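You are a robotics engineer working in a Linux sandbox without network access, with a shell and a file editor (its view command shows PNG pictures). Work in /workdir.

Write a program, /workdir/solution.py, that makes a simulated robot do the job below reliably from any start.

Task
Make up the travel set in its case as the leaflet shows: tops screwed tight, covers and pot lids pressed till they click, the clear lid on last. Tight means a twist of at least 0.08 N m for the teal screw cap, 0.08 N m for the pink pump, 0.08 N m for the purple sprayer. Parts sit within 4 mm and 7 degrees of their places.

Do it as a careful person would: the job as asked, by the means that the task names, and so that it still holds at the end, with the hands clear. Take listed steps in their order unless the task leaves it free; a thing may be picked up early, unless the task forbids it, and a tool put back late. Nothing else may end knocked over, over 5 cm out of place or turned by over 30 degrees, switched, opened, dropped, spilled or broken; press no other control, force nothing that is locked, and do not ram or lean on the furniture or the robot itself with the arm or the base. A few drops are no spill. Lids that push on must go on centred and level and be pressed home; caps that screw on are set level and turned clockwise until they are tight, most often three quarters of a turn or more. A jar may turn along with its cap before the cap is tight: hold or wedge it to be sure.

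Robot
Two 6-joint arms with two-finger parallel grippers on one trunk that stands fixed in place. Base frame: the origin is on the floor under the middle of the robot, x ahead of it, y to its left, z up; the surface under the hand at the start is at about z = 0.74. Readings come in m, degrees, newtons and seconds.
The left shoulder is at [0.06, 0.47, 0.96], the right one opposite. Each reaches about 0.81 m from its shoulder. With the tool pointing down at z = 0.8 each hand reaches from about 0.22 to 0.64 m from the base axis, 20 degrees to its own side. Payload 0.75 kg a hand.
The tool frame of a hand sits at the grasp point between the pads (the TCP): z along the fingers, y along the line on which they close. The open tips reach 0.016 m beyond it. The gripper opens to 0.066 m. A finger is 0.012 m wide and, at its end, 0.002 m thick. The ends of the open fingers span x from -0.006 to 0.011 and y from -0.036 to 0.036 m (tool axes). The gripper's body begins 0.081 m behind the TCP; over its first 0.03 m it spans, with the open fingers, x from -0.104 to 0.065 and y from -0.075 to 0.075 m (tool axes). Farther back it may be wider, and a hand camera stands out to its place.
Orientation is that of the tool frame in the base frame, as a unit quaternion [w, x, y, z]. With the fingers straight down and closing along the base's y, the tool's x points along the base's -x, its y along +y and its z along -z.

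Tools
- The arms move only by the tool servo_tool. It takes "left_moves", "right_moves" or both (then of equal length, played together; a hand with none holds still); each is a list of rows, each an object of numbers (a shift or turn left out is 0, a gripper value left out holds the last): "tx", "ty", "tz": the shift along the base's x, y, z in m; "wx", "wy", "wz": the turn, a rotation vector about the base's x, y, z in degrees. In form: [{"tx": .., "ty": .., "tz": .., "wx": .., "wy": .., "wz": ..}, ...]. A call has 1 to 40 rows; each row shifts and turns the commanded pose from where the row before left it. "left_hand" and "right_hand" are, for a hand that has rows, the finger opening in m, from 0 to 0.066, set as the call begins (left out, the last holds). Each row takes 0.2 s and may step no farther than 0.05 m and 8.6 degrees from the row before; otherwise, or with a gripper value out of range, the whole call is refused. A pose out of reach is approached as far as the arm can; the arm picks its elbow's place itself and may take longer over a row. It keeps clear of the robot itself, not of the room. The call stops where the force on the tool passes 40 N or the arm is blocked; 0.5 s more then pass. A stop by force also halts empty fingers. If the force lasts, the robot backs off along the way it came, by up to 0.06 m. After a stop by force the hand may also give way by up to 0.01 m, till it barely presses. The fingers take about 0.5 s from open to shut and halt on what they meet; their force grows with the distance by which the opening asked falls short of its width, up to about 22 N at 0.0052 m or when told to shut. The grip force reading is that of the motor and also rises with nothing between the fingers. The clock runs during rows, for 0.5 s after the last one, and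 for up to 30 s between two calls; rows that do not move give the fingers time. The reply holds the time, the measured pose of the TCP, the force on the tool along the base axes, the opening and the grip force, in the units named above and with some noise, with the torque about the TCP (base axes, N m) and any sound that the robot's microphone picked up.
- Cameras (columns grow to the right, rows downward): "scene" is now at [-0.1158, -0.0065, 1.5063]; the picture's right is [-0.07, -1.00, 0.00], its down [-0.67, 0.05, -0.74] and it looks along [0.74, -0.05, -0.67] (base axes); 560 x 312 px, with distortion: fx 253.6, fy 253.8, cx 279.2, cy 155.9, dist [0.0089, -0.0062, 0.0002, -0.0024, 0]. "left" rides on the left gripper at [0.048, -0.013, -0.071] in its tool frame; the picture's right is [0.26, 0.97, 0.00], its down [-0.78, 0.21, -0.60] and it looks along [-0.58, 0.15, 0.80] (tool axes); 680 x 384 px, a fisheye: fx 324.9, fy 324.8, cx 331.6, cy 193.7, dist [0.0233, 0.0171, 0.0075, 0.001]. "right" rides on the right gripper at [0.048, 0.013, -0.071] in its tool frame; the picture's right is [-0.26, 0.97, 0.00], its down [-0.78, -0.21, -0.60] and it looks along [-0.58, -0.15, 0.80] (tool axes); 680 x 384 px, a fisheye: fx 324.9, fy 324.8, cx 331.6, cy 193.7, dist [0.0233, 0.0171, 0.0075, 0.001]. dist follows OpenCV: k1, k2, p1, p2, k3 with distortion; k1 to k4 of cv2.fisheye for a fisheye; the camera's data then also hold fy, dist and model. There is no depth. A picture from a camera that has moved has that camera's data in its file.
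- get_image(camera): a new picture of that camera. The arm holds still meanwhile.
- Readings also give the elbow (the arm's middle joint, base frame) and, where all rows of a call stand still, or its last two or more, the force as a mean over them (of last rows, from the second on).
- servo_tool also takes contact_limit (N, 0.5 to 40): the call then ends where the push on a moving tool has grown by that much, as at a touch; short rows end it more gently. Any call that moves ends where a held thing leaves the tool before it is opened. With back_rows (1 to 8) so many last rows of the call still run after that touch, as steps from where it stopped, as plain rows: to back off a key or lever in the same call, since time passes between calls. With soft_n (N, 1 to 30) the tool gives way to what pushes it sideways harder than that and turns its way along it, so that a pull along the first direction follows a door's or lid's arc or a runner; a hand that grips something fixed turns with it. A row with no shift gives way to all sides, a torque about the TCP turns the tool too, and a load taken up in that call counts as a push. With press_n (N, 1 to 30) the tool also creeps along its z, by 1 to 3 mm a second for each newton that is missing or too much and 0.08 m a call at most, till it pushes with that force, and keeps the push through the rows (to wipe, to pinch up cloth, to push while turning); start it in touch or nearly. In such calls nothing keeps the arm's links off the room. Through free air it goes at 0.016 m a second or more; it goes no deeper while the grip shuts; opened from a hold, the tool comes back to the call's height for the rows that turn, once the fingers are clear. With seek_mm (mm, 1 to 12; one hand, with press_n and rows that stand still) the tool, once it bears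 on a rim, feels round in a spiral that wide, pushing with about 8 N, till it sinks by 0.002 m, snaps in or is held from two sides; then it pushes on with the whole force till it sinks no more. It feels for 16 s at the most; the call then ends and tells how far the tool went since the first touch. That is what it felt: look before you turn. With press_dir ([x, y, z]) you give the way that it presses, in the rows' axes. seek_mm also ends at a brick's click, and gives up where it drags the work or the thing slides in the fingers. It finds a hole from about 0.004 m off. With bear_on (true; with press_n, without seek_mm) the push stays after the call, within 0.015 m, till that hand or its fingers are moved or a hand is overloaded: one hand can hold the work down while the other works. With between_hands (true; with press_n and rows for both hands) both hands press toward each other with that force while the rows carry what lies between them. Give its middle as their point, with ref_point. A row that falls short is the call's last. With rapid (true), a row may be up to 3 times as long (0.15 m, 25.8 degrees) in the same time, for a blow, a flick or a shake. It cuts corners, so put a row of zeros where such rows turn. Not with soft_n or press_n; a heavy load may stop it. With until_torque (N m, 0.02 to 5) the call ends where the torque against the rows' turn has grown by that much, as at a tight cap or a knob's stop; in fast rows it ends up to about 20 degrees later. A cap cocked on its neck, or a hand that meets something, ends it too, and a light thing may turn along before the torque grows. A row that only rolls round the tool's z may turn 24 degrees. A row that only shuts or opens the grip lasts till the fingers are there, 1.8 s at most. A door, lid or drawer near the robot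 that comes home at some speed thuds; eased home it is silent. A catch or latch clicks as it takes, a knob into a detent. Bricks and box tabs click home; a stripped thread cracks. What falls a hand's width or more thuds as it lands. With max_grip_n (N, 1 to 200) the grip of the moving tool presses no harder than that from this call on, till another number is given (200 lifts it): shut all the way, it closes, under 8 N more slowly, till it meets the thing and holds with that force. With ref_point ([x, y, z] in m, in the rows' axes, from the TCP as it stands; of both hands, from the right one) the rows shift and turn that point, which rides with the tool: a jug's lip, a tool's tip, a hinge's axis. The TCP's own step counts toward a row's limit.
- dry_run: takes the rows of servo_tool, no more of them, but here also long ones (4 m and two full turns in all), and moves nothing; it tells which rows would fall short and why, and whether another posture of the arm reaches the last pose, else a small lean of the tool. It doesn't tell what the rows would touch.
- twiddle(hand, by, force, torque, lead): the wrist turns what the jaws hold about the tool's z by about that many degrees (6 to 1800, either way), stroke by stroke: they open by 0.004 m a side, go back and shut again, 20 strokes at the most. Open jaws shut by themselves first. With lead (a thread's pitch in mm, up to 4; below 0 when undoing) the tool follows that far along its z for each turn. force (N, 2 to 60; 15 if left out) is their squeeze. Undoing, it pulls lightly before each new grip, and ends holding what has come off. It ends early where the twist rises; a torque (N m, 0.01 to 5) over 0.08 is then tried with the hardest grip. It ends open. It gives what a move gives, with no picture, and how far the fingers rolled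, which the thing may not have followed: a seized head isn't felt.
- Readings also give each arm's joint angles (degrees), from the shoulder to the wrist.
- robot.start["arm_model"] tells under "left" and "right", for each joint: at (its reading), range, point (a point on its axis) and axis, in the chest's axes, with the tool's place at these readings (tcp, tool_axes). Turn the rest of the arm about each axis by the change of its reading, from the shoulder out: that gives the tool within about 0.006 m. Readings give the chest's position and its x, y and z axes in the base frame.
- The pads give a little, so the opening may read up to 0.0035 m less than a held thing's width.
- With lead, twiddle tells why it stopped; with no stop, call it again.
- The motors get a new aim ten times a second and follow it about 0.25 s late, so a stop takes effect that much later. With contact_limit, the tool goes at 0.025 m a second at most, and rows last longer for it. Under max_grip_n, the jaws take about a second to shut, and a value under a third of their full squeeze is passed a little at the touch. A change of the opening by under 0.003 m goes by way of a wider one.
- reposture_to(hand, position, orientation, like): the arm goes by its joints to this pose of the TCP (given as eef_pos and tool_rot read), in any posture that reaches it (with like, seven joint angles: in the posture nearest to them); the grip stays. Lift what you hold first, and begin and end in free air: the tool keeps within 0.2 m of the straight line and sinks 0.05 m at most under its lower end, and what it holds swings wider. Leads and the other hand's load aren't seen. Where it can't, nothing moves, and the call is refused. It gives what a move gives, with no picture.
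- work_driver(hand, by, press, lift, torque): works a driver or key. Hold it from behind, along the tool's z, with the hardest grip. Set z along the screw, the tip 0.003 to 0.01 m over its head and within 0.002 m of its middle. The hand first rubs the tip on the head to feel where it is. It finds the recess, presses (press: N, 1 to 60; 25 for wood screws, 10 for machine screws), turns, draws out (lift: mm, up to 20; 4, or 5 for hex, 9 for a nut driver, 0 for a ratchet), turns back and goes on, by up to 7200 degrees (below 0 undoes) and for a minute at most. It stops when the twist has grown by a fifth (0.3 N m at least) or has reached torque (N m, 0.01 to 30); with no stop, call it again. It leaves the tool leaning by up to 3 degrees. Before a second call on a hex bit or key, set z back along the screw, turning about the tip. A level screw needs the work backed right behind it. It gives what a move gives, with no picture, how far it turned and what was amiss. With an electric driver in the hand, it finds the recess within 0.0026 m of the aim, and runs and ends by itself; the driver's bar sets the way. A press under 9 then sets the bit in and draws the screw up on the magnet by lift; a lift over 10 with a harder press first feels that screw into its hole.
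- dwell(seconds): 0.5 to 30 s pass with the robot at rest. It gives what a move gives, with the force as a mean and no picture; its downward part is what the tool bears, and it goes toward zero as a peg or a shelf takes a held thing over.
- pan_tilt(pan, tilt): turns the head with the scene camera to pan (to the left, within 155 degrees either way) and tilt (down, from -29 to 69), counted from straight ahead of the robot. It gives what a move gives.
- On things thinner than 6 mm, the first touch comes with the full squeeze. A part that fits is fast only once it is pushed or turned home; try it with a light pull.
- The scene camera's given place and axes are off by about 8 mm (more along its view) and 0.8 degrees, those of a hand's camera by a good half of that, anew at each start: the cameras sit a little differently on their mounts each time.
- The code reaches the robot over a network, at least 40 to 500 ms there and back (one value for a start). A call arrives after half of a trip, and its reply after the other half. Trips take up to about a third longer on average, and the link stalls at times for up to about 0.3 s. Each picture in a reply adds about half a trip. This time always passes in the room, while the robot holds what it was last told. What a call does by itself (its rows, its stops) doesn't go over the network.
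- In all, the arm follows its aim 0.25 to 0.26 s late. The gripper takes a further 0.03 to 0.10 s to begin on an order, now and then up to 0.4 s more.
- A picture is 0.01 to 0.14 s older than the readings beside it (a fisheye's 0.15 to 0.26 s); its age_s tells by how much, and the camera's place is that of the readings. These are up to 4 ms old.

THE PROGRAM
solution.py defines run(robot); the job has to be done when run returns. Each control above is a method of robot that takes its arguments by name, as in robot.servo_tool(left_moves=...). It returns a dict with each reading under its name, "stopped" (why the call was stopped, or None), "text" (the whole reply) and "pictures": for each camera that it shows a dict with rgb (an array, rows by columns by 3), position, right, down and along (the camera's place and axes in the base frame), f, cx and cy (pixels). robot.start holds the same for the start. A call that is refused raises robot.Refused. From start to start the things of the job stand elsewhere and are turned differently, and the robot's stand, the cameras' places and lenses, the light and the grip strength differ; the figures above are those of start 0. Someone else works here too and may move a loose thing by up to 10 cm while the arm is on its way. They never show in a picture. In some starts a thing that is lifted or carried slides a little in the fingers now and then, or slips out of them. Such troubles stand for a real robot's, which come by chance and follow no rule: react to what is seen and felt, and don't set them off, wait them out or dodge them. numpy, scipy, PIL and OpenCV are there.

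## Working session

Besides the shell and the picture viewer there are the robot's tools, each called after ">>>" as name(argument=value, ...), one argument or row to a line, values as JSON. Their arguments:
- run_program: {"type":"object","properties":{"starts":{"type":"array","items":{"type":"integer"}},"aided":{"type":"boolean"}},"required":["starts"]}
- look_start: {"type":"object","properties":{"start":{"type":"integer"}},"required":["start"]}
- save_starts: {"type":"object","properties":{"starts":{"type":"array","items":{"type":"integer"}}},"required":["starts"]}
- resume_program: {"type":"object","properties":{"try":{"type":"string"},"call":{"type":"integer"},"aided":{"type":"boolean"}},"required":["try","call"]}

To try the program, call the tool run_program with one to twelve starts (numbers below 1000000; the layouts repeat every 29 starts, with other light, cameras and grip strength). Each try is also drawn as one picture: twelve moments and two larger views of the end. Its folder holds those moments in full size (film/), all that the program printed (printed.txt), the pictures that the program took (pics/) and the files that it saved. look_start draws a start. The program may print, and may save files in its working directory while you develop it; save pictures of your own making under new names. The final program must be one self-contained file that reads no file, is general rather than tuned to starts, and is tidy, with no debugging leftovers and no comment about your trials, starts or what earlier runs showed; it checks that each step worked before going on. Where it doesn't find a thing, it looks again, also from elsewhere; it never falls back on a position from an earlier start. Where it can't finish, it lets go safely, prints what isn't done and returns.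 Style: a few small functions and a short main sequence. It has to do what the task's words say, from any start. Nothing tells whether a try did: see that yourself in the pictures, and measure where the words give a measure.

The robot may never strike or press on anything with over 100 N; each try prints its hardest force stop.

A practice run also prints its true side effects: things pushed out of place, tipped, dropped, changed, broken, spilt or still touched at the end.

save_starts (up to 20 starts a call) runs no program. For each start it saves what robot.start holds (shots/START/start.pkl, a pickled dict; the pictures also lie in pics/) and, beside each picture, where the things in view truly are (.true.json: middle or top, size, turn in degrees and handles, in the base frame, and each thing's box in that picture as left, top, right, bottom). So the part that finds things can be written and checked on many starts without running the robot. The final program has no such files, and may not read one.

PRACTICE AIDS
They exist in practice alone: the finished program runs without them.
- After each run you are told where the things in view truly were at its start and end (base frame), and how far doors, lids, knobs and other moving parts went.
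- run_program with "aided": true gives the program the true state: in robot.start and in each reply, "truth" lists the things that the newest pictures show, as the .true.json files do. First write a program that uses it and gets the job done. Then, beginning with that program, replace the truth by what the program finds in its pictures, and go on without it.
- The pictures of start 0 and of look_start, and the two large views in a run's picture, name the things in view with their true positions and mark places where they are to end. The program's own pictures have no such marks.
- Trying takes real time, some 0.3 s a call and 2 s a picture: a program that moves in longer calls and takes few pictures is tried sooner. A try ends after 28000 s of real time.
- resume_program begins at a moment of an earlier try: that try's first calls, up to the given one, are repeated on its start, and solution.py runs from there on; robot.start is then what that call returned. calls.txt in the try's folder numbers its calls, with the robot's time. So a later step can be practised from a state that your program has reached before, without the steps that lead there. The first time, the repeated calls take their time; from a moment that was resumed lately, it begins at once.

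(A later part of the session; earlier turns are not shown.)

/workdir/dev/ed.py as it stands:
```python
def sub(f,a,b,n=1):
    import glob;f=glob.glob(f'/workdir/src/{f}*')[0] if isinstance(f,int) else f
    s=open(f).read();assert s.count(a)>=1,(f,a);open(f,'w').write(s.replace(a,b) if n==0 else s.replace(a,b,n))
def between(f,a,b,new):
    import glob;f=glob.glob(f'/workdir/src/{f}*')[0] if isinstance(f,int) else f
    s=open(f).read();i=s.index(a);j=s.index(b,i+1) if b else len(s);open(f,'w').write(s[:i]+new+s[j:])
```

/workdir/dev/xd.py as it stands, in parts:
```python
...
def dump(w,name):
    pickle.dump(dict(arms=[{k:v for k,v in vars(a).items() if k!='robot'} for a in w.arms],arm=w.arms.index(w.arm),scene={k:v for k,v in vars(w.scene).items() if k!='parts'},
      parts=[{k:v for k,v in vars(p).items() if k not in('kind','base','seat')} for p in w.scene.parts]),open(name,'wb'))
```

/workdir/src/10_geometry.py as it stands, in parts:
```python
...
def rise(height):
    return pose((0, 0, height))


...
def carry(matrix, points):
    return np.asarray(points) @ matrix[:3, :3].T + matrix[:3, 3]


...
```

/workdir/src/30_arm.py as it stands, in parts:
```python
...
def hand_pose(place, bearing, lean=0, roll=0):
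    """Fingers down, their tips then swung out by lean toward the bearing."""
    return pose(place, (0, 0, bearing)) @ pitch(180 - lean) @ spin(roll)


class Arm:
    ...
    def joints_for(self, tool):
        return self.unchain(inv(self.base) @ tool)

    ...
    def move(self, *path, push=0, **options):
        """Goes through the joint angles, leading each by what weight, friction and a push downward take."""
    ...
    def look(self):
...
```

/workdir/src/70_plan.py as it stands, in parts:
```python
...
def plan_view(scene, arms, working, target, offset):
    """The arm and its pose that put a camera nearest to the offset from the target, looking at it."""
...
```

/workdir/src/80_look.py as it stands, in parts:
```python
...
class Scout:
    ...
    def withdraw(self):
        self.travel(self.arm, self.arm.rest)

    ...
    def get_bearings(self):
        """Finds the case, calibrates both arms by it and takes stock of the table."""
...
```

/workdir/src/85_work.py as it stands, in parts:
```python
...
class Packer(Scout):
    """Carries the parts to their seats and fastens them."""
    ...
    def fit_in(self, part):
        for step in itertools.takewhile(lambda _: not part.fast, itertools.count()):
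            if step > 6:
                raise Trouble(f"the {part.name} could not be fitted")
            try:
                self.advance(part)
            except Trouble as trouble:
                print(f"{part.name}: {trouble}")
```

```bash
cd /workdir; cat dev/xd.py dev/xe.py dev/lib.py dev/c1.py dev/c8.py dev/c2.py dev/d4.py
```

```text
import pickle,time,os,sys
CALLS=[]
np.set_printoptions(precision=1,suppress=True,linewidth=200)
LOG=open('log.txt','a',buffering=1);NOW=[0];TRUTH={};LAST={}
def log(*a): LOG.write(' '.join(map(str,(f'{NOW[0]:.0f}',)+a))+'\n')
TN={'teal bottle':'teal travel bottle','pink bottle':'pink travel bottle','purple bottle':'purple travel bottle','pink cover':'pink pump cover','purple cover':'purple sprayer cover','yellow pot':'yellow travel pot','green pot':'green travel pot','clear lid':'clear case lid'}
def tn(p): return TN.get(p.name,p.name)
def mid(p,P=None):
    z=p.kind.corners[:,2];return carry(p.place if P is None else P,(0,0,(z.min()+z.max())/2))
class Spy:
    def __init__(s,r): s.r=r;s.start=r.start;s.Refused=r.Refused;s.n=0
    def __getattr__(s,name):
        def call(**k):
            r=getattr(s.r,name)(**k);s.n+=1;NOW[0]=r.get('time_s',NOW[0]);TRUTH.update({t['name']:dict(t,at=NOW[0]) for t in r.get('truth') or ()} if name=='get_image' else {});LAST[name]=r
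            x=' | '.join(l for l in r['text'].split('\n') if l and not l.startswith(('time_s','left_','right_','chest','head','truth')) and 'allow a turn' not in l)
            if name=='servo_tool':CALLS.append(k)
            if x and name=='servo_tool':log('   !!',x[:200])
            return r
        return call
def traced(cls,name,show=lambda *a,**k:''):
    f=getattr(cls,name)
    def g(self,*a,**k):
        log(name,show(self,*a,**k));return f(self,*a,**k)
    setattr(cls,name,g)
traced(Scout,'look_round',lambda s,t,*a:t)
traced(Scout,'take_stock',lambda s,v:f'cpu {time.process_time():.0f}')
def audit(sc):
    W=sc.case@inv(pose(np.r_[np.array(TRUTH['travel case']['centre'][:2])*1000,780],(0,0,TRUTH['travel case']['yaw']+90)))
    for p in sc.parts:
        t=TRUTH.get(tn(p))
        if p.place is None or not t:log(f"  MISSING {p.name}",t and t['centre']);continue
        e=mid(p)-carry(W,np.array(t['centre'])*1000);tl=tilt(p.place[:,2]);dt=abs(tl-t['tilt']);dy=(heading(p.place[:,0])+270-t['yaw'])%360-180 if p.kind is BOTTLE and tl<40 else 0
        if norm(e)>3 or dt>6 or abs(dy)>8:log(f"  OFF {p.name} {e} tilt {t['tilt']} {tl:.0f} dy {dy:.0f}")
def dump(w,name):
    pickle.dump(dict(arms=[{k:v for k,v in vars(a).items() if k!='robot'} for a in w.arms],arm=w.arms.index(w.arm),scene={k:v for k,v in vars(w.scene).items() if k!='parts'},
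      parts=[{k:v for k,v in vars(p).items() if k not in('kind','base','seat')} for p in w.scene.parts]),open(name,'wb'))
def describe(p,t):
    a=t.arm;S=p.place@t.hold;D=t.goal@t.hold
    al=np.degrees(np.arctan2(-t.hold[2,0],-t.hold[2,2]))
    return f"{a.side[0].upper()}{t.grip.height:.0f}{'b' if t.grip.back else ''} a{al:.0f} l{lean_of(S):.0f}>{lean_of(D):.0f} c{t.cost:.0f}"+('' if t.final else f" @{t.goal[0,3]:.0f},{t.goal[1,3]:.0f},t{tilt(t.goal[:,2]):.0f}")
traced(Packer,'pick',lambda s,t:f'{t.part.name} {describe(t.part,t)}')
for n in('set_down','recover','search','find_case_again','wiggle'):traced(Packer,n)
def after(cls,name,show):
    f=getattr(cls,name)
    def g(self,*a,**k):
        b=dict(held=self.held,place=a[0].place if a and isinstance(a[0],Part) else None);r=f(self,*a,**k);log('  ',name,show(self,r,b,*a,**k));return r
    setattr(cls,name,g)
FITS=[];_fe=fit_edges
def fit_edges(*a,**k):
    f=_fe(*a,**k);FITS.append(f);return f
def fs(k=-1): return f'{FITS[k].share:.2f}/{FITS[k].count}'
def err(w,p):
    t=TRUTH.get(tn(p));c=TRUTH.get('travel case')
    if not t or not c or t['at']!=NOW[0]:return ''
    W=w.scene.case@inv(pose(np.r_[np.array(c['centre'][:2])*1000,780],(0,0,c['yaw']+90)));P=p.place
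    return f" ERR {mid(p)-carry(W,np.array(t['centre'])*1000)} t{tilt(P[:,2]):.0f}/{t['tilt']}"
if VERBOSE:
    after(Packer,'refit',lambda s,r,b,p,v:f'#{PICS[0]} {difference(p.place,b["place"])} {fs()}'+err(s,p))
    after(Packer,'check_hold',lambda s,r,b:f'#{PICS[0]} {difference(s.held,b["held"])} {fs()} w{s.arm.opening:.1f}'+err(s,s.load))
    after(Packer,'sight_seat',lambda s,r,b,p,v:f'{difference(r,s.scene.case@p.seat)} {fs(-2) if p.base else ""} {fs()}')
    after(Packer,'sink',lambda s,r,b,tool,*a:f'{r} {difference(s.arm.tool,tool)}')
    after(Packer,'press',lambda s,r,b:f'{r} {difference(s.arm.tool@s.held,s.scene.case@s.load.seat)[:3]}')
_move=Arm.move
def mv(a,*p,**k):
    s=a.tool;_move(a,*p,**k)
    if 'until_torque' in k and VERBOSE:log('   stroke',difference(a.tool,s),f'w{a.opening:.1f}')
    elif VERBOSE>1 and REF and norm(difference(a.tool,REF[0])[:3])<18:log('     g',difference(a.tool_at(a.goal),REF[0])[:3],'is',difference(a.tool,REF[0]),'dq',np.round(100*(a.joints-a.goal)).astype(int),'tr',a.trail[:3],'F',np.round(LAST['servo_tool'][a.side+'_ft_force']))
REF=[];_ss=Packer.sight_seat
def ss(w,p,v):
    r=_ss(w,p,v)
    if w.load:T=w.arm.tool_at(w.arm.goal);REF[:]=[pose(r[:3,3]-(T@w.held)[:3,3])@T]
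    return r
Packer.sight_seat=ss
Arm.move=mv
PICS=[0];_look=Arm.look
def spylook(a):
    v=_look(a);PICS[0]+=1;p=dict(LAST['get_image']['pictures'][a.side]);p['rgb']=cv2.imencode('.png',p['rgb'])[1]
    with open('looks.pkl','ab') as f:pickle.dump(dict(side=a.side,pic=p,reading=a.reading,w=a.opening,n=a.robot.n,truth=LAST['get_image'].get('truth')),f)
    return v
Arm.look=spylook
_print=print
def print(*a,**k): log('PRINT',*a)
_adv=Packer.advance
def adv(s,p,*a):
    dump(s,f'state{s.robot.n}.pkl');log(f'== {p.name} call {s.robot.n}')
    if STOP and STOP(s,p):p.fast=True;return
    return _adv(s,p,*a)
Packer.advance=adv
_fi=Packer.fit_in
def fi(w,p):
    if p.base and not p.base.fast:return log('SKIPPED',p.name)
    try:_fi(w,p)
    except Trouble as e:log('FAILED',e)
Packer.fit_in=fi
_dr=Arm.drive
def dr(a,*p,**k):
    try:_dr(a,*p,**k)
    finally:
        with open('drives.pkl','ab') as f:pickle.dump(dict(side=a.side,aim=a.aim,reading=a.reading,trail=a.trail.copy(),goal=a.goal-a.offsets,calls=CALLS[:],stopped=a.stopped,t=NOW[0],by=[sys._getframe(i).f_code.co_name for i in range(1,7)]),f);CALLS.clear()
Arm.drive=dr
_gb=Packer.get_bearings
def gb(w):
    if RESUME:
        d=pickle.load(open(f'/workdir/runs/{RESUME[0]}/state{RESUME[1]}.pkl','rb'));w.robot.n=RESUME[1]
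        for a,v in zip(w.arms,d['arms']):vars(a).update(v)
        w.arm=w.arms[d['arm']];w.scene=Scene(d['scene']['case'],d['scene']['sheet']);vars(w.scene).update(d['scene'])
        for p,v in zip(w.scene.parts,d['parts']):vars(p).update(v)
    else:
        _gb(w);dump(w,'state.pkl')
        if TRUTH:audit(w.scene)
Packer.get_bearings=gb
_run=run
def run(robot):
    spy=Spy(robot)
    if RESUME:spy.start=pickle.load(open(f"/workdir/shots/{int(RESUME[0].split('start')[1])%29}/start.pkl",'rb'))
    try:_run(spy)
    except (SystemExit,Trouble) as e:log('ENDED',e)
    log('end cpu',round(time.process_time()))
import glob,pickle,sys,json
sys.path.insert(0,'/workdir/dev')
for f in sorted(glob.glob('/workdir/src/*.py')): exec(compile(open(f).read(),f,'exec'))
from mont import mont
np.set_printoptions(precision=2,suppress=True,linewidth=170)
class Fake:
    def __init__(s,n): s.start=pickle.load(open(f'/workdir/shots/{n}/start.pkl','rb'))
def truth(s):
    T={}
    for f in sorted(glob.glob(f'/workdir/shots/{s%29}/pics/*.true.json')):
        for t in json.load(open(f))['things']: T[t['name']]=t
    return T
DS=sorted(int(f.split('/')[-1][:-4]) for f in glob.glob('/workdir/data/*.pkl'))
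def load(s,recal=None):
    D,case,cal,st=pickle.load(open(f'/workdir/data/{s}.pkl','rb'));R=Fake.__new__(Fake);R.start=st
    A={h:Arm(R,h) for h in('left','right')};V=[];T={}
    for h,a in A.items():
        a.offsets,a.base,a.mount=cal[h]
        def mk(d):
            a.reading,a.opening=d['reading'],d['w'];R.get_image=lambda camera:dict(pictures={h:d['pic']});v=a.look();v.tag=d['tag'];v.side=h;v.reading=d['reading'];return v
        a.balance=1;a.balance=colour_balance([mk(d) for d in D if d['side']==h and d['tag']=='cal'],case)
        V+=[mk(d) for d in D if d['side']==h]
        if recal:
            vs=[v for v in V if v.side==h];recal(a,Arm(R,h).mount,case,vs)
            for v in vs:v.camera=a.tool_at(v.reading+a.offsets)@a.mount;v.eye=v.camera[:3,3]
    for d in D:T.update({t['name']:t for t in d['truth']})
    W=case@inv(pose(np.r_[np.array(T['travel case']['centre'][:2])*1000,780]))
    for t in T.values():t['c']=carry(W,np.array(t['centre'])*1000)
    p=D[0]['pic'];return V,case,T,View(p,camera_pose(p)),A
def crop(v,P,r=40,size=200,pts=None):
    c=v.project(P);h=r*v.focal[0]/norm(P-v.camera[:3,3]);k=size/(2*h)
    M=np.array([[-k,0,size/2+k*c[0]],[0,-k,size/2+k*c[1]]]);im=cv2.warpAffine(v.rgb.clip(0,255).astype(np.uint8),M,(size,size),flags=cv2.INTER_CUBIC)
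    if pts is not None:
        for q in v.project(pts)@M[:,:2].T+M[:,2]:cv2.circle(im,tuple(np.round(q*16).astype(int)),9,(255,255,0),-1,cv2.LINE_AA,4)
    return im
TN={'teal bottle':'teal travel bottle','pink bottle':'pink travel bottle','purple bottle':'purple travel bottle','pink cover':'pink pump cover','purple cover':'purple sprayer cover','yellow pot':'yellow travel pot','green pot':'green travel pot','clear lid':'clear case lid'}
def tn(p): return TN.get(p.name,p.name)
def mid(p,P=None):
    z=p.kind.skin[:,2];return carry(p.place if P is None else P,(0,0,(z.min()+z.max())/2))
def wrap(a): return (a+180)%360-180
def restore(path,s=0):
    d=pickle.load(open(path,'rb'));R=Fake(s%29);arms=[Arm(R,h) for h in('left','right')]
    for a,v in zip(arms,d['arms']):vars(a).update(v)
    sc=Scene(d['scene']['case'],d['scene']['sheet']);vars(sc).update(d['scene'])
    for p,v in zip(sc.parts,d['parts']):vars(p).update(v)
    return sc,arms
def surveyed(s):
    d=sorted(glob.glob(f'/workdir/runs/*_start{s}/views.pkl'))[-1][:-10];sc,arms=restore(d+'/state.pkl',s);D,T=pickle.load(open(d+'/views.pkl','rb'));V=[]
    for x in D:
        a=arms[x['side']=='right'];a.reading,a.opening=x['reading'],x['w'];p=dict(x['pic'],rgb=cv2.imdecode(x['pic']['rgb'],1));a.robot.get_image=lambda camera:dict(pictures={camera:p});V.append(a.look())
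    W=sc.case@inv(pose(np.r_[np.array(T['travel case']['centre'][:2])*1000,780]))
    for t in T.values():t['c']=carry(W,np.array(t['centre'])*1000)
    return sc,arms,V,T
def unpickle(f):
    with open(f,'rb') as h:
        while True:
            try:yield pickle.load(h)
            except EOFError:return
class Run:
    def __init__(r,pat='*'):
        r.dir=sorted(glob.glob(f'/workdir/runs/{pat}'))[-1];r.s=int(r.dir.split('start')[1]);r.D=list(unpickle(r.dir+'/looks.pkl'))
        r.states=sorted(int(f.split('state')[-1][:-4]) for f in glob.glob(r.dir+'/state[0-9]*.pkl'))
    def state(r,n): 
        k=[k for k in r.states if k<=n];return restore(f"{r.dir}/state{k[-1] if k else ''}.pkl",r.s)
    def view(r,i):
        x=r.D[i-1];sc,arms=r.state(x['n']);a=arms[x['side']=='right'];a.reading,a.opening=x['reading'],x['w'];p=dict(x['pic'],rgb=cv2.imdecode(x['pic']['rgb'],1))
        a.robot.get_image=lambda camera:dict(pictures={camera:p});v=a.look();v.truth={t['name']:t for t in x['truth'] or()};return v,sc,a
def part(sc,n): return [p for p in sc.parts if p.name==n][0]
def cpts(v,p,place): return carry(place,np.concatenate([e for _,e in v.contours(place,p.kind.solids)])[::2,0])
def detail(sc,p,v,place,reach=3):
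    o=[]
    for s,e in v.contours(place,p.kind.solids):
        e=e[sc.in_sight(v,carry(place,e[:,0]),[p])];m=v.match(place,e,s.shade*v.whiteness if s.shade else v.tint(p.colour),reach,2);x=m.errors(place)
        o.append(f'{len(x)}/{m.sought} {np.percentile(x,[10,50,90]).round(1) if len(x) else ""}')
    return ' | '.join(o)+f' d{norm(v.eye-place[:3,3]):.0f}'
exec(open('dev/lib.py').read())
import time
def desc(p,t):
    a=t.arm;S=p.place@t.hold;D=t.goal@t.hold
    al=np.degrees(np.arctan2(-t.hold[2,0],-t.hold[2,2]))
    return f"{a.side[0].upper()}{t.grip.height:.0f}{'b' if t.grip.back else ''} a{al:.0f} l{lean_of(S):.0f}>{lean_of(D):.0f} s{a.strain(S):.1f}>{a.strain(D):.1f} c{t.cost:.0f}"+('' if t.final else f" @{t.goal[0,3]:.0f},{t.goal[1,3]:.0f},t{tilt(t.goal[:,2]):.0f}")
def simulate(s,sc,arms,brief=20):
    out=[];t0=time.time();n=0
    for p in sc.parts[1:]:
        for k in range(2):
            t=p.place is not None and plan_rescue(sc,arms,p)
            if not t:break
            out.append(f'  rescue {p.name}: {t.part.name if t.part is not p else ""} {desc(t.part,t)}');t.part.place=t.goal;n+=1
    for p in sc.parts:
        if p.place is None:out.append(f'  {p.name}: missing');p.seated=True;sc.move_case(sc.case);continue
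        L=[];t1=time.time();c=0
        for k in range(6):
            t=plan_step(sc,arms,p)
            if t is None:L.append('NONE');c=99;break
            c=max(c,t.cost+99*(t.part is not p));L.append((t.part.name+' ' if t.part is not p else '')+desc(t.part,t));t.part.place=t.goal;n+=1
            if t.final:break
        p.seated=True;sc.move_case(sc.case)
        if p.kind.slack>3:a,h=plan_stroke(sc,arms,p);L.append(f"screw {a.side[0]} {6*len(h)-6} l{lean_of(h[0]):.0f}")
        if c>brief or p.kind.slack>3 and len(h)<9:out.append(f"  {p.name} {time.time()-t1:.0f}s: "+' | '.join(L))
    print(s,sc.case[:2,3],'%.0fs'%(time.time()-t0),n,'moves',flush=True)
    for l in out:print(l)
if __name__=='__main__':
  for s in ([int(x) for x in sys.argv[1:]] or DS):
    V,case,T,sv,A=load(s);P,sh=pickle.load(open(f'data/sc{s}.pk','rb'));sc=Scene(case,sh)
    for p,(pl,c) in zip(sc.parts,P):p.place=pl
    simulate(s,sc,list(A.values()))
__name__='x';exec(open('dev/c1.py').read())
for s in [int(x) for x in sys.argv[1:]]:
    sc,arms=restore(sorted(glob.glob(f'/workdir/runs/*_start{s}/state.pkl'))[-1],s);simulate(s,sc,arms)
__name__='x';exec(open('dev/c1.py').read())
ims=[]
def why(sc,arms,p):
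    S=Site(sc,arms,p,p.place);idx=np.argwhere(S.costs<np.inf);R=[]
    for i in map(tuple,idx):
        a,tool,o=arms[i[0]],S.tools[i[1:]],S.grips[i[1]].opening;h=inv(p.place)@tool
        g=[round(sc.gaps(arm_points(a,tool@rise(-b),w),[p]).min(),1) for b,w in((0,o),(20,o),(40,OPEN),(90,OPEN))]
        R.append((min(g[:2]),a.side[0],round(np.degrees(np.arctan2(-h[2,0],-h[2,2]))),round(lean_of(tool)),*g,round(S.costs[i],1)))
    print('  ',len(idx),'alphas ok',sorted({r[2] for r in R if min(r[4:8])>1.5}),[tuple(x if isinstance(x,str) else float(x) for x in r[1:]) for r in sorted(R,reverse=True)[:3]])
for x in sys.argv[1:]:
    s,n=x.split(':');s=int(s)
    if glob.glob(f'runs/*_start{s}/state.pkl'):
        d=sorted(glob.glob(f'runs/*_start{s}/state.pkl'))[-1].split('/')[1]
        if glob.glob(f'runs/{d}/views.pkl'):sc,arms,V,T=surveyed(s)
        else:r=Run(d);sc,arms=r.state(0);V=[r.view(i)[0] for i in range(19,37)]
    else:
        V,case,T,sv,A=load(s);P,sh=pickle.load(open(f'data/sc{s}.pk','rb'));sc=Scene(case,sh);arms=list(A.values())
        for p,(pl,c) in zip(sc.parts,P):p.place=pl
    p=part(sc,n);ims.append(crop(witnesses(sc,p,V,p.place)[0],p.middle,90,290))
    print(s,n,p.middle.round(),round(tilt(p.place[:,2])),round(heading(p.place[:,2])),'sheet',local(sc.sheet,p.middle).round());why(sc,arms,p)
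mont(ims,'v/a.png',4,1,False)
exec(open('dev/lib.py').read())
# d4 pattern scale cols idx...
r=Run(sys.argv[1]);ims=[]
for i in map(int,sys.argv[4:]):
    x=r.D[i-1];ims.append(cv2.imdecode(x['pic']['rgb'],1))
mont(ims,'v/a.png',int(sys.argv[3]),float(sys.argv[2]))
```

```bash
cd /workdir; python - <<'E'
exec(open('dev/ed.py').read())
sub(85,"if step > 6:","if step > 7:")
E
dev/mk 1 && wc solution.py
```

```text
 1823 10378 89814 solution.py
```

>>> run_program(
  starts=[2,3,4,6,7,9],
  aided=true,
)

```text
start 2: the program ran to its end; ended at 1158 s after 728 calls; force stops 0; side effects: none; picture: runs/033_start2/film.png
truly, at the start (base frame, m): teal travel bottle middle [0.512, 0.153, 0.79], turned 135.0 degrees; pink travel bottle middle [0.304, 0.386, 0.79], turned -89.0 degrees; purple travel bottle middle [0.316, 0.163, 0.79], turned 141.0 degrees; yellow travel pot middle [0.33, -0.02, 0.768], turned 93.0 degrees; green travel pot middle [0.366, -0.077, 0.768], turned -171.0 degrees; clear case lid middle [0.481, 0.287, 0.816], turned 177.0 degrees; teal screw cap middle [0.306, 0.105, 0.757], turned -178.0 degrees; pink pump middle [0.397, -0.003, 0.76], turned -10.0 degrees; purple sprayer middle [0.411, -0.347, 0.76], turned -137.0 degrees; pink pump cover middle [0.576, -0.179, 0.762], turned 35.0 degrees; purple sprayer cover middle [0.379, -0.188, 0.762], turned -110.0 degrees; yellow pot lid middle [0.635, -0.261, 0.748], turned -56.0 degrees; green pot lid middle [0.331, -0.337, 0.756], turned 97.0 degrees; travel case middle [0.495, 0.018, 0.764], turned -90.0 degrees; brown felt board middle [0.455, 0.018, 0.771], turned -90.0 degrees; travel set leaflet middle [0.757, 0.088, 0.873], turned -84.0 degrees
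truly, at the end (base frame, m): teal travel bottle middle [0.525, 0.073, 0.796], turned -94.0 degrees; pink travel bottle middle [0.52, 0.017, 0.796], turned -96.0 degrees; purple travel bottle middle [0.515, -0.038, 0.796], turned -96.0 degrees; yellow travel pot middle [0.467, 0.053, 0.786], turned 64.0 degrees; green travel pot middle [0.461, -0.009, 0.786], turned 172.0 degrees; clear case lid middle [0.493, 0.019, 0.832], turned 84.0 degrees; teal screw cap middle [0.525, 0.073, 0.832], turned -116.0 degrees; purple sprayer middle [0.515, -0.038, 0.82], turned -175.0 degrees; purple sprayer cover middle [0.515, -0.038, 0.855], turned 160.0 degrees; yellow pot lid middle [0.467, 0.053, 0.805], turned -179.0 degrees; green pot lid middle [0.461, -0.009, 0.805], turned 158.0 degrees
truly, parts that move: pedal bin lid turns from 0 (shut) to 94 (open) degrees: -0 at the start, -0 to -0 on the way, -0 at the end

start 3: the program ran to its end; ended at 1078 s after 750 calls; force stops 0; side effects: none; picture: runs/033_start3/film.png
truly, at the start (base frame, m): teal travel bottle middle [0.413, 0.334, 0.79], turned -165.0 degrees; pink travel bottle middle [0.471, 0.388, 0.79], turned -118.0 degrees; purple travel bottle middle [0.493, 0.146, 0.79], turned 79.0 degrees; yellow travel pot middle [0.517, -0.131, 0.768], turned -139.0 degrees; green travel pot middle [0.368, -0.068, 0.768], turned 177.0 degrees; clear case lid middle [0.585, 0.338, 0.814], turned 92.0 degrees; teal screw cap middle [0.434, 0.151, 0.757], turned 130.0 degrees; pink pump middle [0.383, -0.294, 0.76], turned 8.0 degrees; purple sprayer middle [0.305, -0.297, 0.76], turned 179.0 degrees; pink pump cover middle [0.338, 0.033, 0.762], turned 109.0 degrees; purple sprayer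 cover middle [0.324, -0.141, 0.762], turned -94.0 degrees; yellow pot lid middle [0.372, -0.22, 0.756], turned -95.0 degrees; green pot lid middle [0.377, 0.149, 0.756], turned 35.0 degrees; brown felt board middle [0.455, 0.018, 0.771], turned -90.0 degrees; travel case middle [0.495, 0.018, 0.764], turned -90.0 degrees; travel set leaflet middle [0.765, -0.04, 0.873], turned -92.0 degrees
truly, at the end (base frame, m): teal travel bottle middle [0.523, 0.072, 0.796], turned -91.0 degrees; pink travel bottle middle [0.521, 0.016, 0.796], turned -91.0 degrees; purple travel bottle middle [0.52, -0.039, 0.796], turned -91.0 degrees; yellow travel pot middle [0.465, 0.049, 0.786], turned 177.0 degrees; green travel pot middle [0.465, -0.015, 0.786], turned 177.0 degrees; clear case lid middle [0.494, 0.016, 0.832], turned 89.0 degrees; purple sprayer middle [0.52, -0.039, 0.82], turned 178.0 degrees; purple sprayer cover middle [0.52, -0.039, 0.855], turned -146.0 degrees; yellow pot lid middle [0.465, 0.049, 0.805], turned -155.0 degrees; green pot lid middle [0.465, -0.015, 0.805], turned -38.0 degrees

start 4: the program ran to its end; ended at 1536 s after 874 calls; force stops 0; side effects: none; picture: runs/033_start4/film.png
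truly, at the start (base frame, m): teal travel bottle middle [0.419, 0.263, 0.79], turned 172.0 degrees; pink travel bottle middle [0.327, 0.484, 0.79], turned -179.0 degrees; purple travel bottle middle [0.336, 0.557, 0.782], turned -143.0 degrees; yellow travel pot middle [0.351, -0.068, 0.768], turned -37.0 degrees; green travel pot middle [0.383, 0.006, 0.768], turned -109.0 degrees; clear case lid middle [0.514, 0.426, 0.816], turned 68.0 degrees; teal screw cap middle [0.382, 0.077, 0.757], turned 46.0 degrees; pink pump middle [0.548, -0.328, 0.753], turned 30.0 degrees; purple sprayer middle [0.322, -0.263, 0.761], turned -21.0 degrees; pink pump cover middle [0.411, -0.1, 0.762], turned -105.0 degrees; purple sprayer cover middle [0.32, -0.208, 0.762], turned 21.0 degrees; yellow pot lid middle [0.512, -0.194, 0.756], turned -16.0 degrees; green pot lid middle [0.521, -0.26, 0.756], turned 27.0 degrees; brown felt board middle [0.455, 0.118, 0.771], turned -90.0 degrees; travel case middle [0.495, 0.118, 0.764], turned -90.0 degrees
truly, at the end (base frame, m): teal travel bottle middle [0.521, 0.173, 0.796], turned -91.0 degrees; pink travel bottle middle [0.521, 0.117, 0.796], turned -89.0 degrees; purple travel bottle middle [0.521, 0.061, 0.796], turned -90.0 degrees; yellow travel pot middle [0.465, 0.149, 0.786], turned -22.0 degrees; green travel pot middle [0.465, 0.085, 0.786], turned -96.0 degrees; clear case lid middle [0.494, 0.116, 0.832], turned 90.0 degrees; teal screw cap middle [0.521, 0.173, 0.832], turned 167.0 degrees; pink pump middle [0.521, 0.117, 0.82], turned 109.0 degrees; purple sprayer middle [0.521, 0.061, 0.82], turned 85.0 degrees; pink pump cover middle [0.521, 0.117, 0.855], turned -161.0 degrees; purple sprayer cover middle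 [0.521, 0.061, 0.855], turned -57.0 degrees; yellow pot lid middle [0.465, 0.149, 0.805], turned -144.0 degrees; green pot lid middle [0.465, 0.085, 0.805], turned 104.0 degrees
truly, parts that move: pedal bin lid turns from 0 (shut) to 94 (open) degrees: -0 at the start, -0 to -0 on the way, -0 at the end

start 6: the program ran to its end; ended at 1046 s after 682 calls; force stops 0; side effects: none; picture: runs/033_start6/film.png
truly, at the start (base frame, m): teal travel bottle middle [0.31, 0.252, 0.79], turned 29.0 degrees; pink travel bottle middle [0.355, 0.521, 0.757], turned 18.0 degrees; purple travel bottle middle [0.308, 0.18, 0.79], turned -39.0 degrees; yellow travel pot middle [0.313, -0.071, 0.768], turned -142.0 degrees; green travel pot middle [0.412, 0.254, 0.768], turned -165.0 degrees; clear case lid middle [0.536, 0.415, 0.816], turned 65.0 degrees; pink pump middle [0.481, -0.357, 0.753], turned -144.0 degrees; purple sprayer middle [0.615, 0.067, 0.758], turned -3.0 degrees; pink pump cover middle [0.464, -0.085, 0.762], turned 81.0 degrees; purple sprayer cover middle [0.35, -0.333, 0.754], turned 111.0 degrees; yellow pot lid middle [0.556, -0.308, 0.756], turned -176.0 degrees; green pot lid middle [0.6, -0.116, 0.756], turned 109.0 degrees; travel case middle [0.495, 0.068, 0.764], turned -90.0 degrees; brown felt board middle [0.455, 0.068, 0.771], turned -90.0 degrees
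truly, at the end (base frame, m): teal travel bottle middle [0.527, 0.124, 0.796], turned -93.0 degrees; pink travel bottle middle [0.522, 0.069, 0.796], turned -95.0 degrees; purple travel bottle middle [0.518, 0.012, 0.796], turned -94.0 degrees; yellow travel pot middle [0.47, 0.105, 0.786], turned -92.0 degrees; green travel pot middle [0.464, 0.042, 0.786], turned -131.0 degrees; clear case lid middle [0.495, 0.071, 0.832], turned -95.0 degrees; teal screw cap middle [0.527, 0.124, 0.832], turned 43.0 degrees; pink pump middle [0.522, 0.069, 0.82], turned -3.0 degrees; purple sprayer middle [0.518, 0.012, 0.82], turned -151.0 degrees; purple sprayer cover middle [0.518, 0.012, 0.855], turned 79.0 degrees; yellow pot lid middle [0.47, 0.105, 0.805], turned 164.0 degrees; green pot lid middle [0.6, -0.116, 0.756], turned 109.0 degrees
truly, parts that move: pedal bin lid turns from 0 (shut) to 94 (open) degrees: -0 at the start, -0 to -0 on the way, -0 at the end

start 7: the program ran to its end; ended at 799 s after 471 calls; force stops 0; side effects: none; picture: runs/033_start7/film.png
truly, at the start (base frame, m): teal travel bottle middle [0.426, 0.298, 0.79], turned 117.0 degrees; pink travel bottle middle [0.404, 0.437, 0.79], turned 14.0 degrees; purple travel bottle middle [0.351, 0.156, 0.79], turned -45.0 degrees; yellow travel pot middle [0.384, 0.231, 0.768], turned -95.0 degrees; green travel pot middle [0.343, -0.004, 0.768], turned 150.0 degrees; clear case lid middle [0.58, 0.492, 0.816], turned -150.0 degrees; teal screw cap middle [0.627, -0.092, 0.749], turned -127.0 degrees; pink pump middle [0.603, -0.183, 0.76], turned -19.0 degrees; purple sprayer middle [0.36, 0.084, 0.76], turned -22.0 degrees; pink pump cover middle [0.499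, 0.024, 0.762], turned -37.0 degrees; purple sprayer cover middle [0.395, -0.076, 0.762], turned 144.0 degrees; yellow pot lid middle [0.449, -0.247, 0.748], turned 157.0 degrees; green pot lid middle [0.418, -0.174, 0.756], turned 46.0 degrees; travel case middle [0.495, 0.168, 0.764], turned -90.0 degrees; brown felt board middle [0.455, 0.168, 0.771], turned -90.0 degrees; travel set leaflet middle [0.753, 0.158, 0.873], turned -90.0 degrees
truly, at the end (base frame, m): teal travel bottle middle [0.522, 0.223, 0.796], turned -91.0 degrees; pink travel bottle middle [0.523, 0.167, 0.796], turned -90.0 degrees; purple travel bottle middle [0.523, 0.111, 0.796], turned -91.0 degrees; yellow travel pot middle [0.467, 0.199, 0.786], turned -113.0 degrees; green travel pot middle [0.467, 0.136, 0.786], turned 146.0 degrees; clear case lid middle [0.495, 0.167, 0.832], turned 90.0 degrees; pink pump middle [0.603, -0.183, 0.76], turned -20.0 degrees; purple sprayer middle [0.523, 0.111, 0.82], turned 119.0 degrees; pink pump cover middle [0.499, 0.024, 0.762], turned -37.0 degrees; purple sprayer cover middle [0.523, 0.111, 0.855], turned -156.0 degrees; yellow pot lid middle [0.467, 0.199, 0.805], turned -84.0 degrees; green pot lid middle [0.467, 0.136, 0.805], turned -143.0 degrees

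start 9: the program ran to its end; ended at 960 s after 651 calls; force stops 0; side effects: none; picture: runs/033_start9/film.png
truly, at the start (base frame, m): teal travel bottle middle [0.347, 0.284, 0.79], turned 19.0 degrees; pink travel bottle middle [0.308, 0.474, 0.79], turned 58.0 degrees; purple travel bottle middle [0.308, 0.536, 0.782], turned 2.0 degrees; yellow travel pot middle [0.332, 0.165, 0.768], turned 95.0 degrees; green travel pot middle [0.316, 0.016, 0.768], turned 175.0 degrees; clear case lid middle [0.515, 0.456, 0.816], turned 63.0 degrees; teal screw cap middle [0.431, -0.122, 0.757], turned 17.0 degrees; purple sprayer middle [0.471, -0.184, 0.76], turned 165.0 degrees; pink pump cover middle [0.504, -0.286, 0.753], turned 5.0 degrees; purple sprayer cover middle [0.446, -0.001, 0.762], turned -177.0 degrees; yellow pot lid middle [0.588, -0.056, 0.756], turned -9.0 degrees; green pot lid middle [0.58, -0.252, 0.756], turned 154.0 degrees; brown felt board middle [0.455, 0.118, 0.771], turned -90.0 degrees; travel case middle [0.495, 0.118, 0.764], turned -90.0 degrees
truly, at the end (base frame, m): teal travel bottle middle [0.525, 0.173, 0.796], turned -91.0 degrees; pink travel bottle middle [0.524, 0.117, 0.796], turned -91.0 degrees; purple travel bottle middle [0.523, 0.062, 0.796], turned -91.0 degrees; green travel pot middle [0.468, 0.087, 0.786], turned 140.0 degrees; clear case lid middle [0.497, 0.118, 0.832], turned 89.0 degrees; teal screw cap middle [0.525, 0.173, 0.832], turned -9.0 degrees; pink pump middle [0.598, -0.163, 0.76], turned 6.0 degrees; purple sprayer middle [0.523, 0.062, 0.82], turned 104.0 degrees; pink pump cover middle [0.504, -0.286, 0.753], turned 5.0 degrees; purple sprayer cover middle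 [0.523, 0.062, 0.855], turned -123.0 degrees; yellow pot lid middle [0.469, 0.151, 0.805], turned -32.0 degrees; green pot lid middle [0.468, 0.087, 0.805], turned 162.0 degrees
truly, parts that move: pedal bin lid turns from 0 (shut) to 94 (open) degrees: -0 at the start, -0 to -0 on the way, -0 at the end
```

```bash
cd /workdir; for s in 2 3 4 6 7 9; do echo "--- $s"; CAP=2500 dev/lg 150 033_start$s 'PRINT|FAILED|SKIP|MISS|OFF|ENDED|recover|wiggle|end cpu|sink False|press False|left the|thud'; done
```

```text
--- 2
842 wiggle 
849 wiggle 
856 sink False [1.5 0.8 14.6 0.8 -0.9 0.4]
1158 end cpu 39
--- 3
854 wiggle 
861 wiggle 
868 sink False [1.6 2.2 6.9 0.7 -0.7 0.1]
1078 end cpu 39
--- 4
528 wiggle 
536 wiggle 
545 sink False [0.6 0.5 43.4 0.9 -0.2 -0.2]
556 wiggle 
565 wiggle 
573 sink False [1.1 -1 44.3 0.5 -0.2 -0.3]
582 wiggle 
590 wiggle 
598 sink False [0.4 0.9 60.6 0.5 -0.4 0.1]
626 wiggle 
800 wiggle 
807 wiggle 
815 sink False [2.3 -2.1 44.2 0.8 0.7 -0.5]
825 wiggle 
832 wiggle 
839 sink False [1.1 -0.5 71.5 0.9 0.1 -0.6]
1115 wiggle 
1124 wiggle 
1131 sink False [1.3 -1.9 6.4 -0.9 -0.7 0.1]
1200 wiggle 
1209 wiggle 
1216 sink False [2.3 1.1 11.9 0.4 -0.2 -0.1]
1239 wiggle 
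1290 PRINT green pot: the green pot is not where it was
1330 wiggle 
1337 wiggle 
1344 sink False [2.4 -6.7 17.9 -1.2 -0.7 0.1]
1536 end cpu 44
--- 6
120 OFF yellow pot lid [0.9 0.1 -0.2] tilt 0 7 dy 0
120 OFF green pot lid [-0.3 -0.2 2.8] tilt 0 9 dy 0
833 PRINT purple cover: the purple cover is not where it was
984 PRINT green pot lid: there is no way to take hold of the green pot lid
984 PRINT green pot lid: there is no way to take hold of the green pot lid
984 PRINT green pot lid: there is no way to take hold of the green pot lid
984 PRINT green pot lid: there is no way to take hold of the green pot lid
984 PRINT green pot lid: there is no way to take hold of the green pot lid
984 PRINT green pot lid: there is no way to take hold of the green pot lid
984 PRINT green pot lid: there is no way to take hold of the green pot lid
984 PRINT green pot lid: there is no way to take hold of the green pot lid
984 FAILED the green pot lid could not be fitted
1046 end cpu 37
--- 7
219 wiggle 
227 wiggle 
234 sink False [4 -3.9 29.3 -0.6 -0.8 0.7]
299 PRINT teal screw cap: there is no way to take hold of the teal screw cap
299 PRINT teal screw cap: there is no way to take hold of the teal screw cap
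299 PRINT teal screw cap: there is no way to take hold of the teal screw cap
299 PRINT teal screw cap: there is no way to take hold of the teal screw cap
299 PRINT teal screw cap: there is no way to take hold of the teal screw cap
299 PRINT teal screw cap: there is no way to take hold of the teal screw cap
299 PRINT teal screw cap: there is no way to take hold of the teal screw cap
299 PRINT teal screw cap: there is no way to take hold of the teal screw cap
299 FAILED the teal screw cap could not be fitted
299 PRINT pink pump: there is no way to take hold of the pink pump
299 PRINT pink pump: there is no way to take hold of the pink pump
299 PRINT pink pump: there is no way to take hold of the pink pump
299 PRINT pink pump: there is no way to take hold of the pink pump
299 PRINT pink pump: there is no way to take hold of the pink pump
299 PRINT pink pump: there is no way to take hold of the pink pump
299 PRINT pink pump: there is no way to take hold of the pink pump
299 PRINT pink pump: there is no way to take hold of the pink pump
299 FAILED the pink pump could not be fitted
460 SKIPPED pink cover
697 wiggle 
705 wiggle 
714 sink False [4.1 -3 7.1 -0.7 -0.7 0.2]
799 end cpu 33
--- 9
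142 OFF yellow pot lid [-0.3 0.6 2.2] tilt 0 7 dy 0
241 wiggle 
393 PRINT pink pump: there is no way to take hold of the pink pump
393 PRINT pink pump: there is no way to take hold of the pink pump
393 PRINT pink pump: there is no way to take hold of the pink pump
393 PRINT pink pump: there is no way to take hold of the pink pump
393 PRINT pink pump: there is no way to take hold of the pink pump
393 PRINT pink pump: there is no way to take hold of the pink pump
393 PRINT pink pump: there is no way to take hold of the pink pump
393 PRINT pink pump: there is no way to take hold of the pink pump
393 FAILED the pink pump could not be fitted
548 PRINT purple sprayer: the purple sprayer does not screw on
570 SKIPPED pink cover
725 wiggle 
732 wiggle 
739 sink False [1.3 -3.7 10.6 -0.6 -1.1 0.2]
856 wiggle 
864 wiggle 
883 sink False [-1 2.3 49.8 -0.4 -1 0.2]
892 wiggle 
904 wiggle 
914 sink False [1 -0.9 86.4 -0.1 -0.4 -0.4]
944 wiggle 
960 end cpu 37
```

View /workdir/runs/033_start7/film.png

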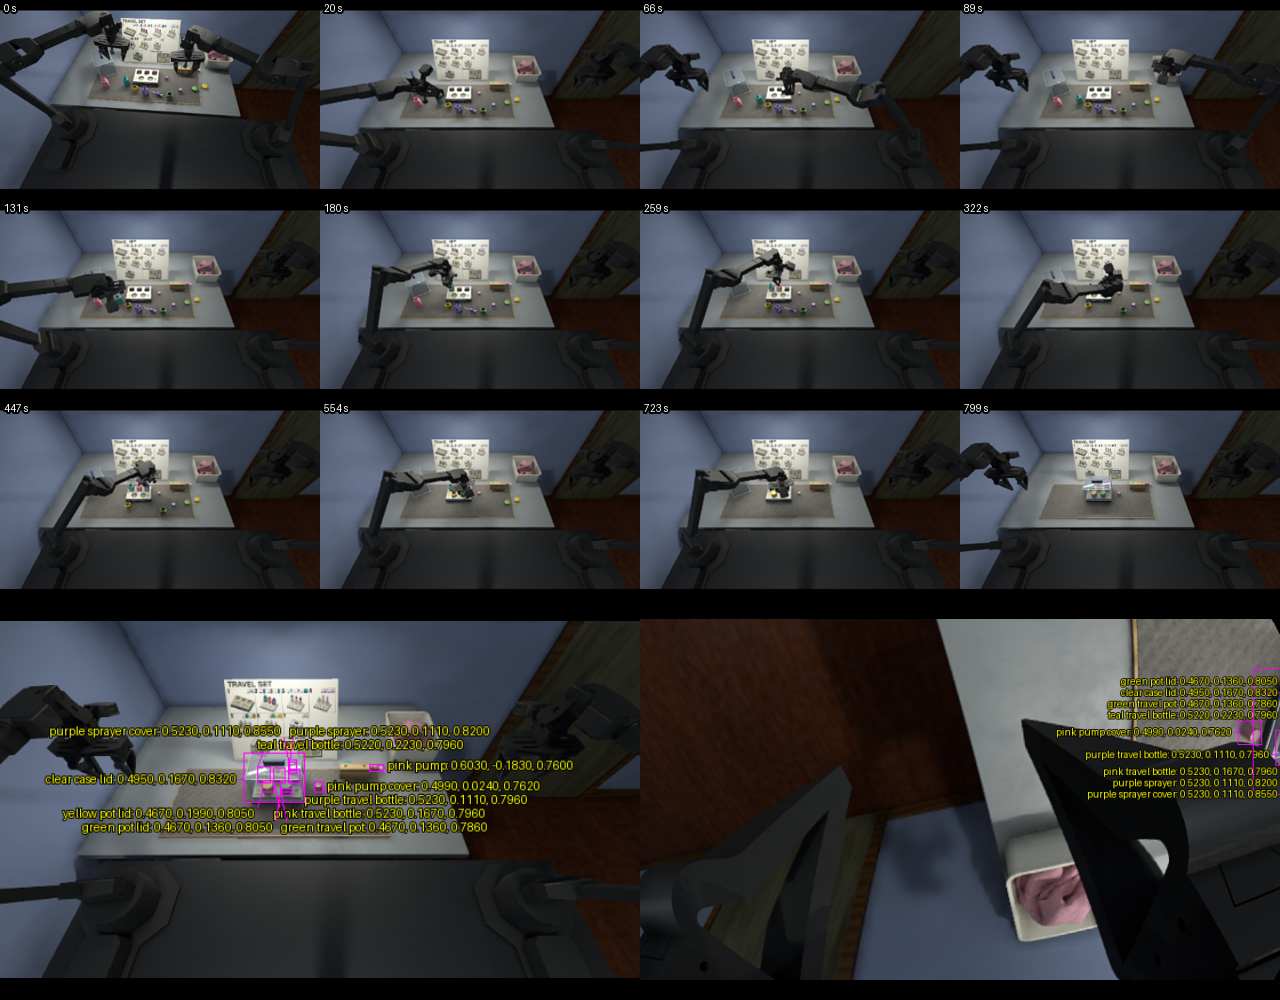

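```bash
cd /workdir; python dev/c2.py "6:green pot lid" "7:teal screw cap" "7:pink pump" "9:pink pump" "0:green pot lid" "5:purple sprayer" "8:pink pump" "18:teal screw cap" 2>&1 | cut -c1-300
```

```text
6 green pot lid [ 591. -116.  759.] 9 -91 sheet [ -85. -219.   19.]
   38 alphas ok [] [('r', -20.0, 27.0, 0.4, 7.7, 13.5, 20.0, 2.0), ('r', -20.0, 28.0, -1.2, 9.5, 17.3, 20.0, 2.1), ('r', 50.0, 48.0, -1.7, 4.6, 3.4, 16.8, 5.5)]
7 teal screw cap [ 630. -116.  749.] 0 35 sheet [ -38. -252.    9.]
   8 alphas ok [] [('r', 30.0, 30.0, -13.0, -6.8, -3.1, 18.4, 3.3), ('r', 40.0, 40.0, -13.4, -9.3, -4.1, 9.4, 3.2), ('r', -30.0, 30.0, -13.7, -9.5, -5.4, 18.4, 3.6)]
7 pink pump [ 602. -217.  761.] 90 -110 sheet [ -65. -353.   21.]
   48 alphas ok [] [('r', -70.0, 20.0, 1.0, -0.3, -0.2, 17.9, 6.6), ('r', -70.0, 20.0, -0.4, 4.2, -6.5, 20.0, 9.4), ('r', 80.0, 18.0, -0.5, 6.7, 9.1, 20.0, 6.8)]
9 pink pump [ 603. -180.  761.] 90 -85 sheet [ -84. -293.   21.]
   50 alphas ok [] [('r', -40.0, 50.0, -13.0, -9.1, -12.2, -8.4, 3.9), ('r', -50.0, 40.0, -13.5, -9.5, -13.5, -2.5, 3.0), ('r', -60.0, 30.0, -13.7, -9.5, -13.9, 20.0, 2.6)]
0 green pot lid [ 639. -117.  756.] 0 118 sheet [ -92. -223.   16.]
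   14 alphas ok [] [('r', -30.0, 30.0, -4.3, 0.5, 6.2, 20.0, 4.6), ('r', -40.0, 40.0, -8.5, -3.7, -3.9, 16.9, 4.3), ('r', 30.0, 30.0, -8.9, -4.2, 1.6, 20.0, 4.1)]
5 purple sprayer [622. -38. 761.] 90 -49 sheet [-71.  25.  21.]
   17 alphas ok [] [('r', -80.0, 31.0, 2.6, 6.8, 0.7, 20.0, 9.5), ('r', -90.0, 30.0, -0.3, 4.5, -3.0, 20.0, 8.1), ('r', -80.0, 31.0, -1.5, 1.0, -6.8, 20.0, 11.4)]
8 pink pump [654. -44. 753.] 90 -71 sheet [ -31. -185.   13.]
   0 alphas ok [] []
18 teal screw cap [ 646. -262.  754.] 26 110 sheet [ -27. -398.   14.]
   9 alphas ok [] [('r', 10.0, 32.0, -8.1, 0.5, 5.7, 17.7, 9.0), ('r', -10.0, 33.0, -8.4, -0.3, 7.6, 20.0, 5.8), ('r', -10.0, 32.0, -12.3, -7.4, 4.2, 20.0, 8.9)]
```

View /workdir/v/a.png

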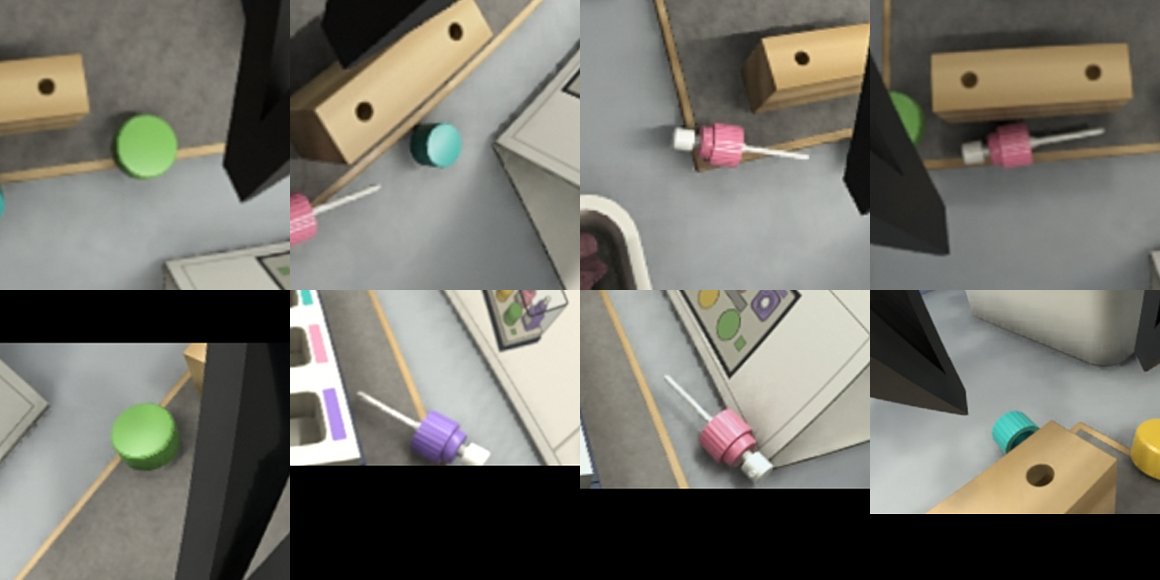

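```bash
cd /workdir; ls runs/033_start4/state*.pkl | sed 's/.*state//' | sort -n | head -3; grep -m3 -E "==|pick" runs/033_start4/log.txt; cat > dev/xq.py <<'E'

def _run(robot):
    w=Packer(robot);w.get_bearings();L,R=w.arms
    w.withdraw();dump(w,'state.pkl');out=[]
    for roll in (0,45,90,135,160,-45,-90):
        T=hand_pose((470,60,900),52,85,roll)
        R.move(R.joints_for(rise(60)@T),R.joints_for(T),opening=40,rest=3)
        target=carry(R.tool,(0,0,-72))
        if roll==0:
            a,tool=plan_view(w.scene,[L],L,target,np.array([-12,-12,240]))
            L.move(L.joints_for(rise(60)@L.rest),L.joints_for(tool),rest=3)
        v=L.look();out.append((R.tool,R.opening))
    pickle.dump(out,open('tools.pkl','wb'))
E
```

```text
.pkl
94.pkl
119.pkl
182 == teal bottle call 94
182 pick teal bottle L50 a0 l0>0 c5
222 == pink bottle call 119
```

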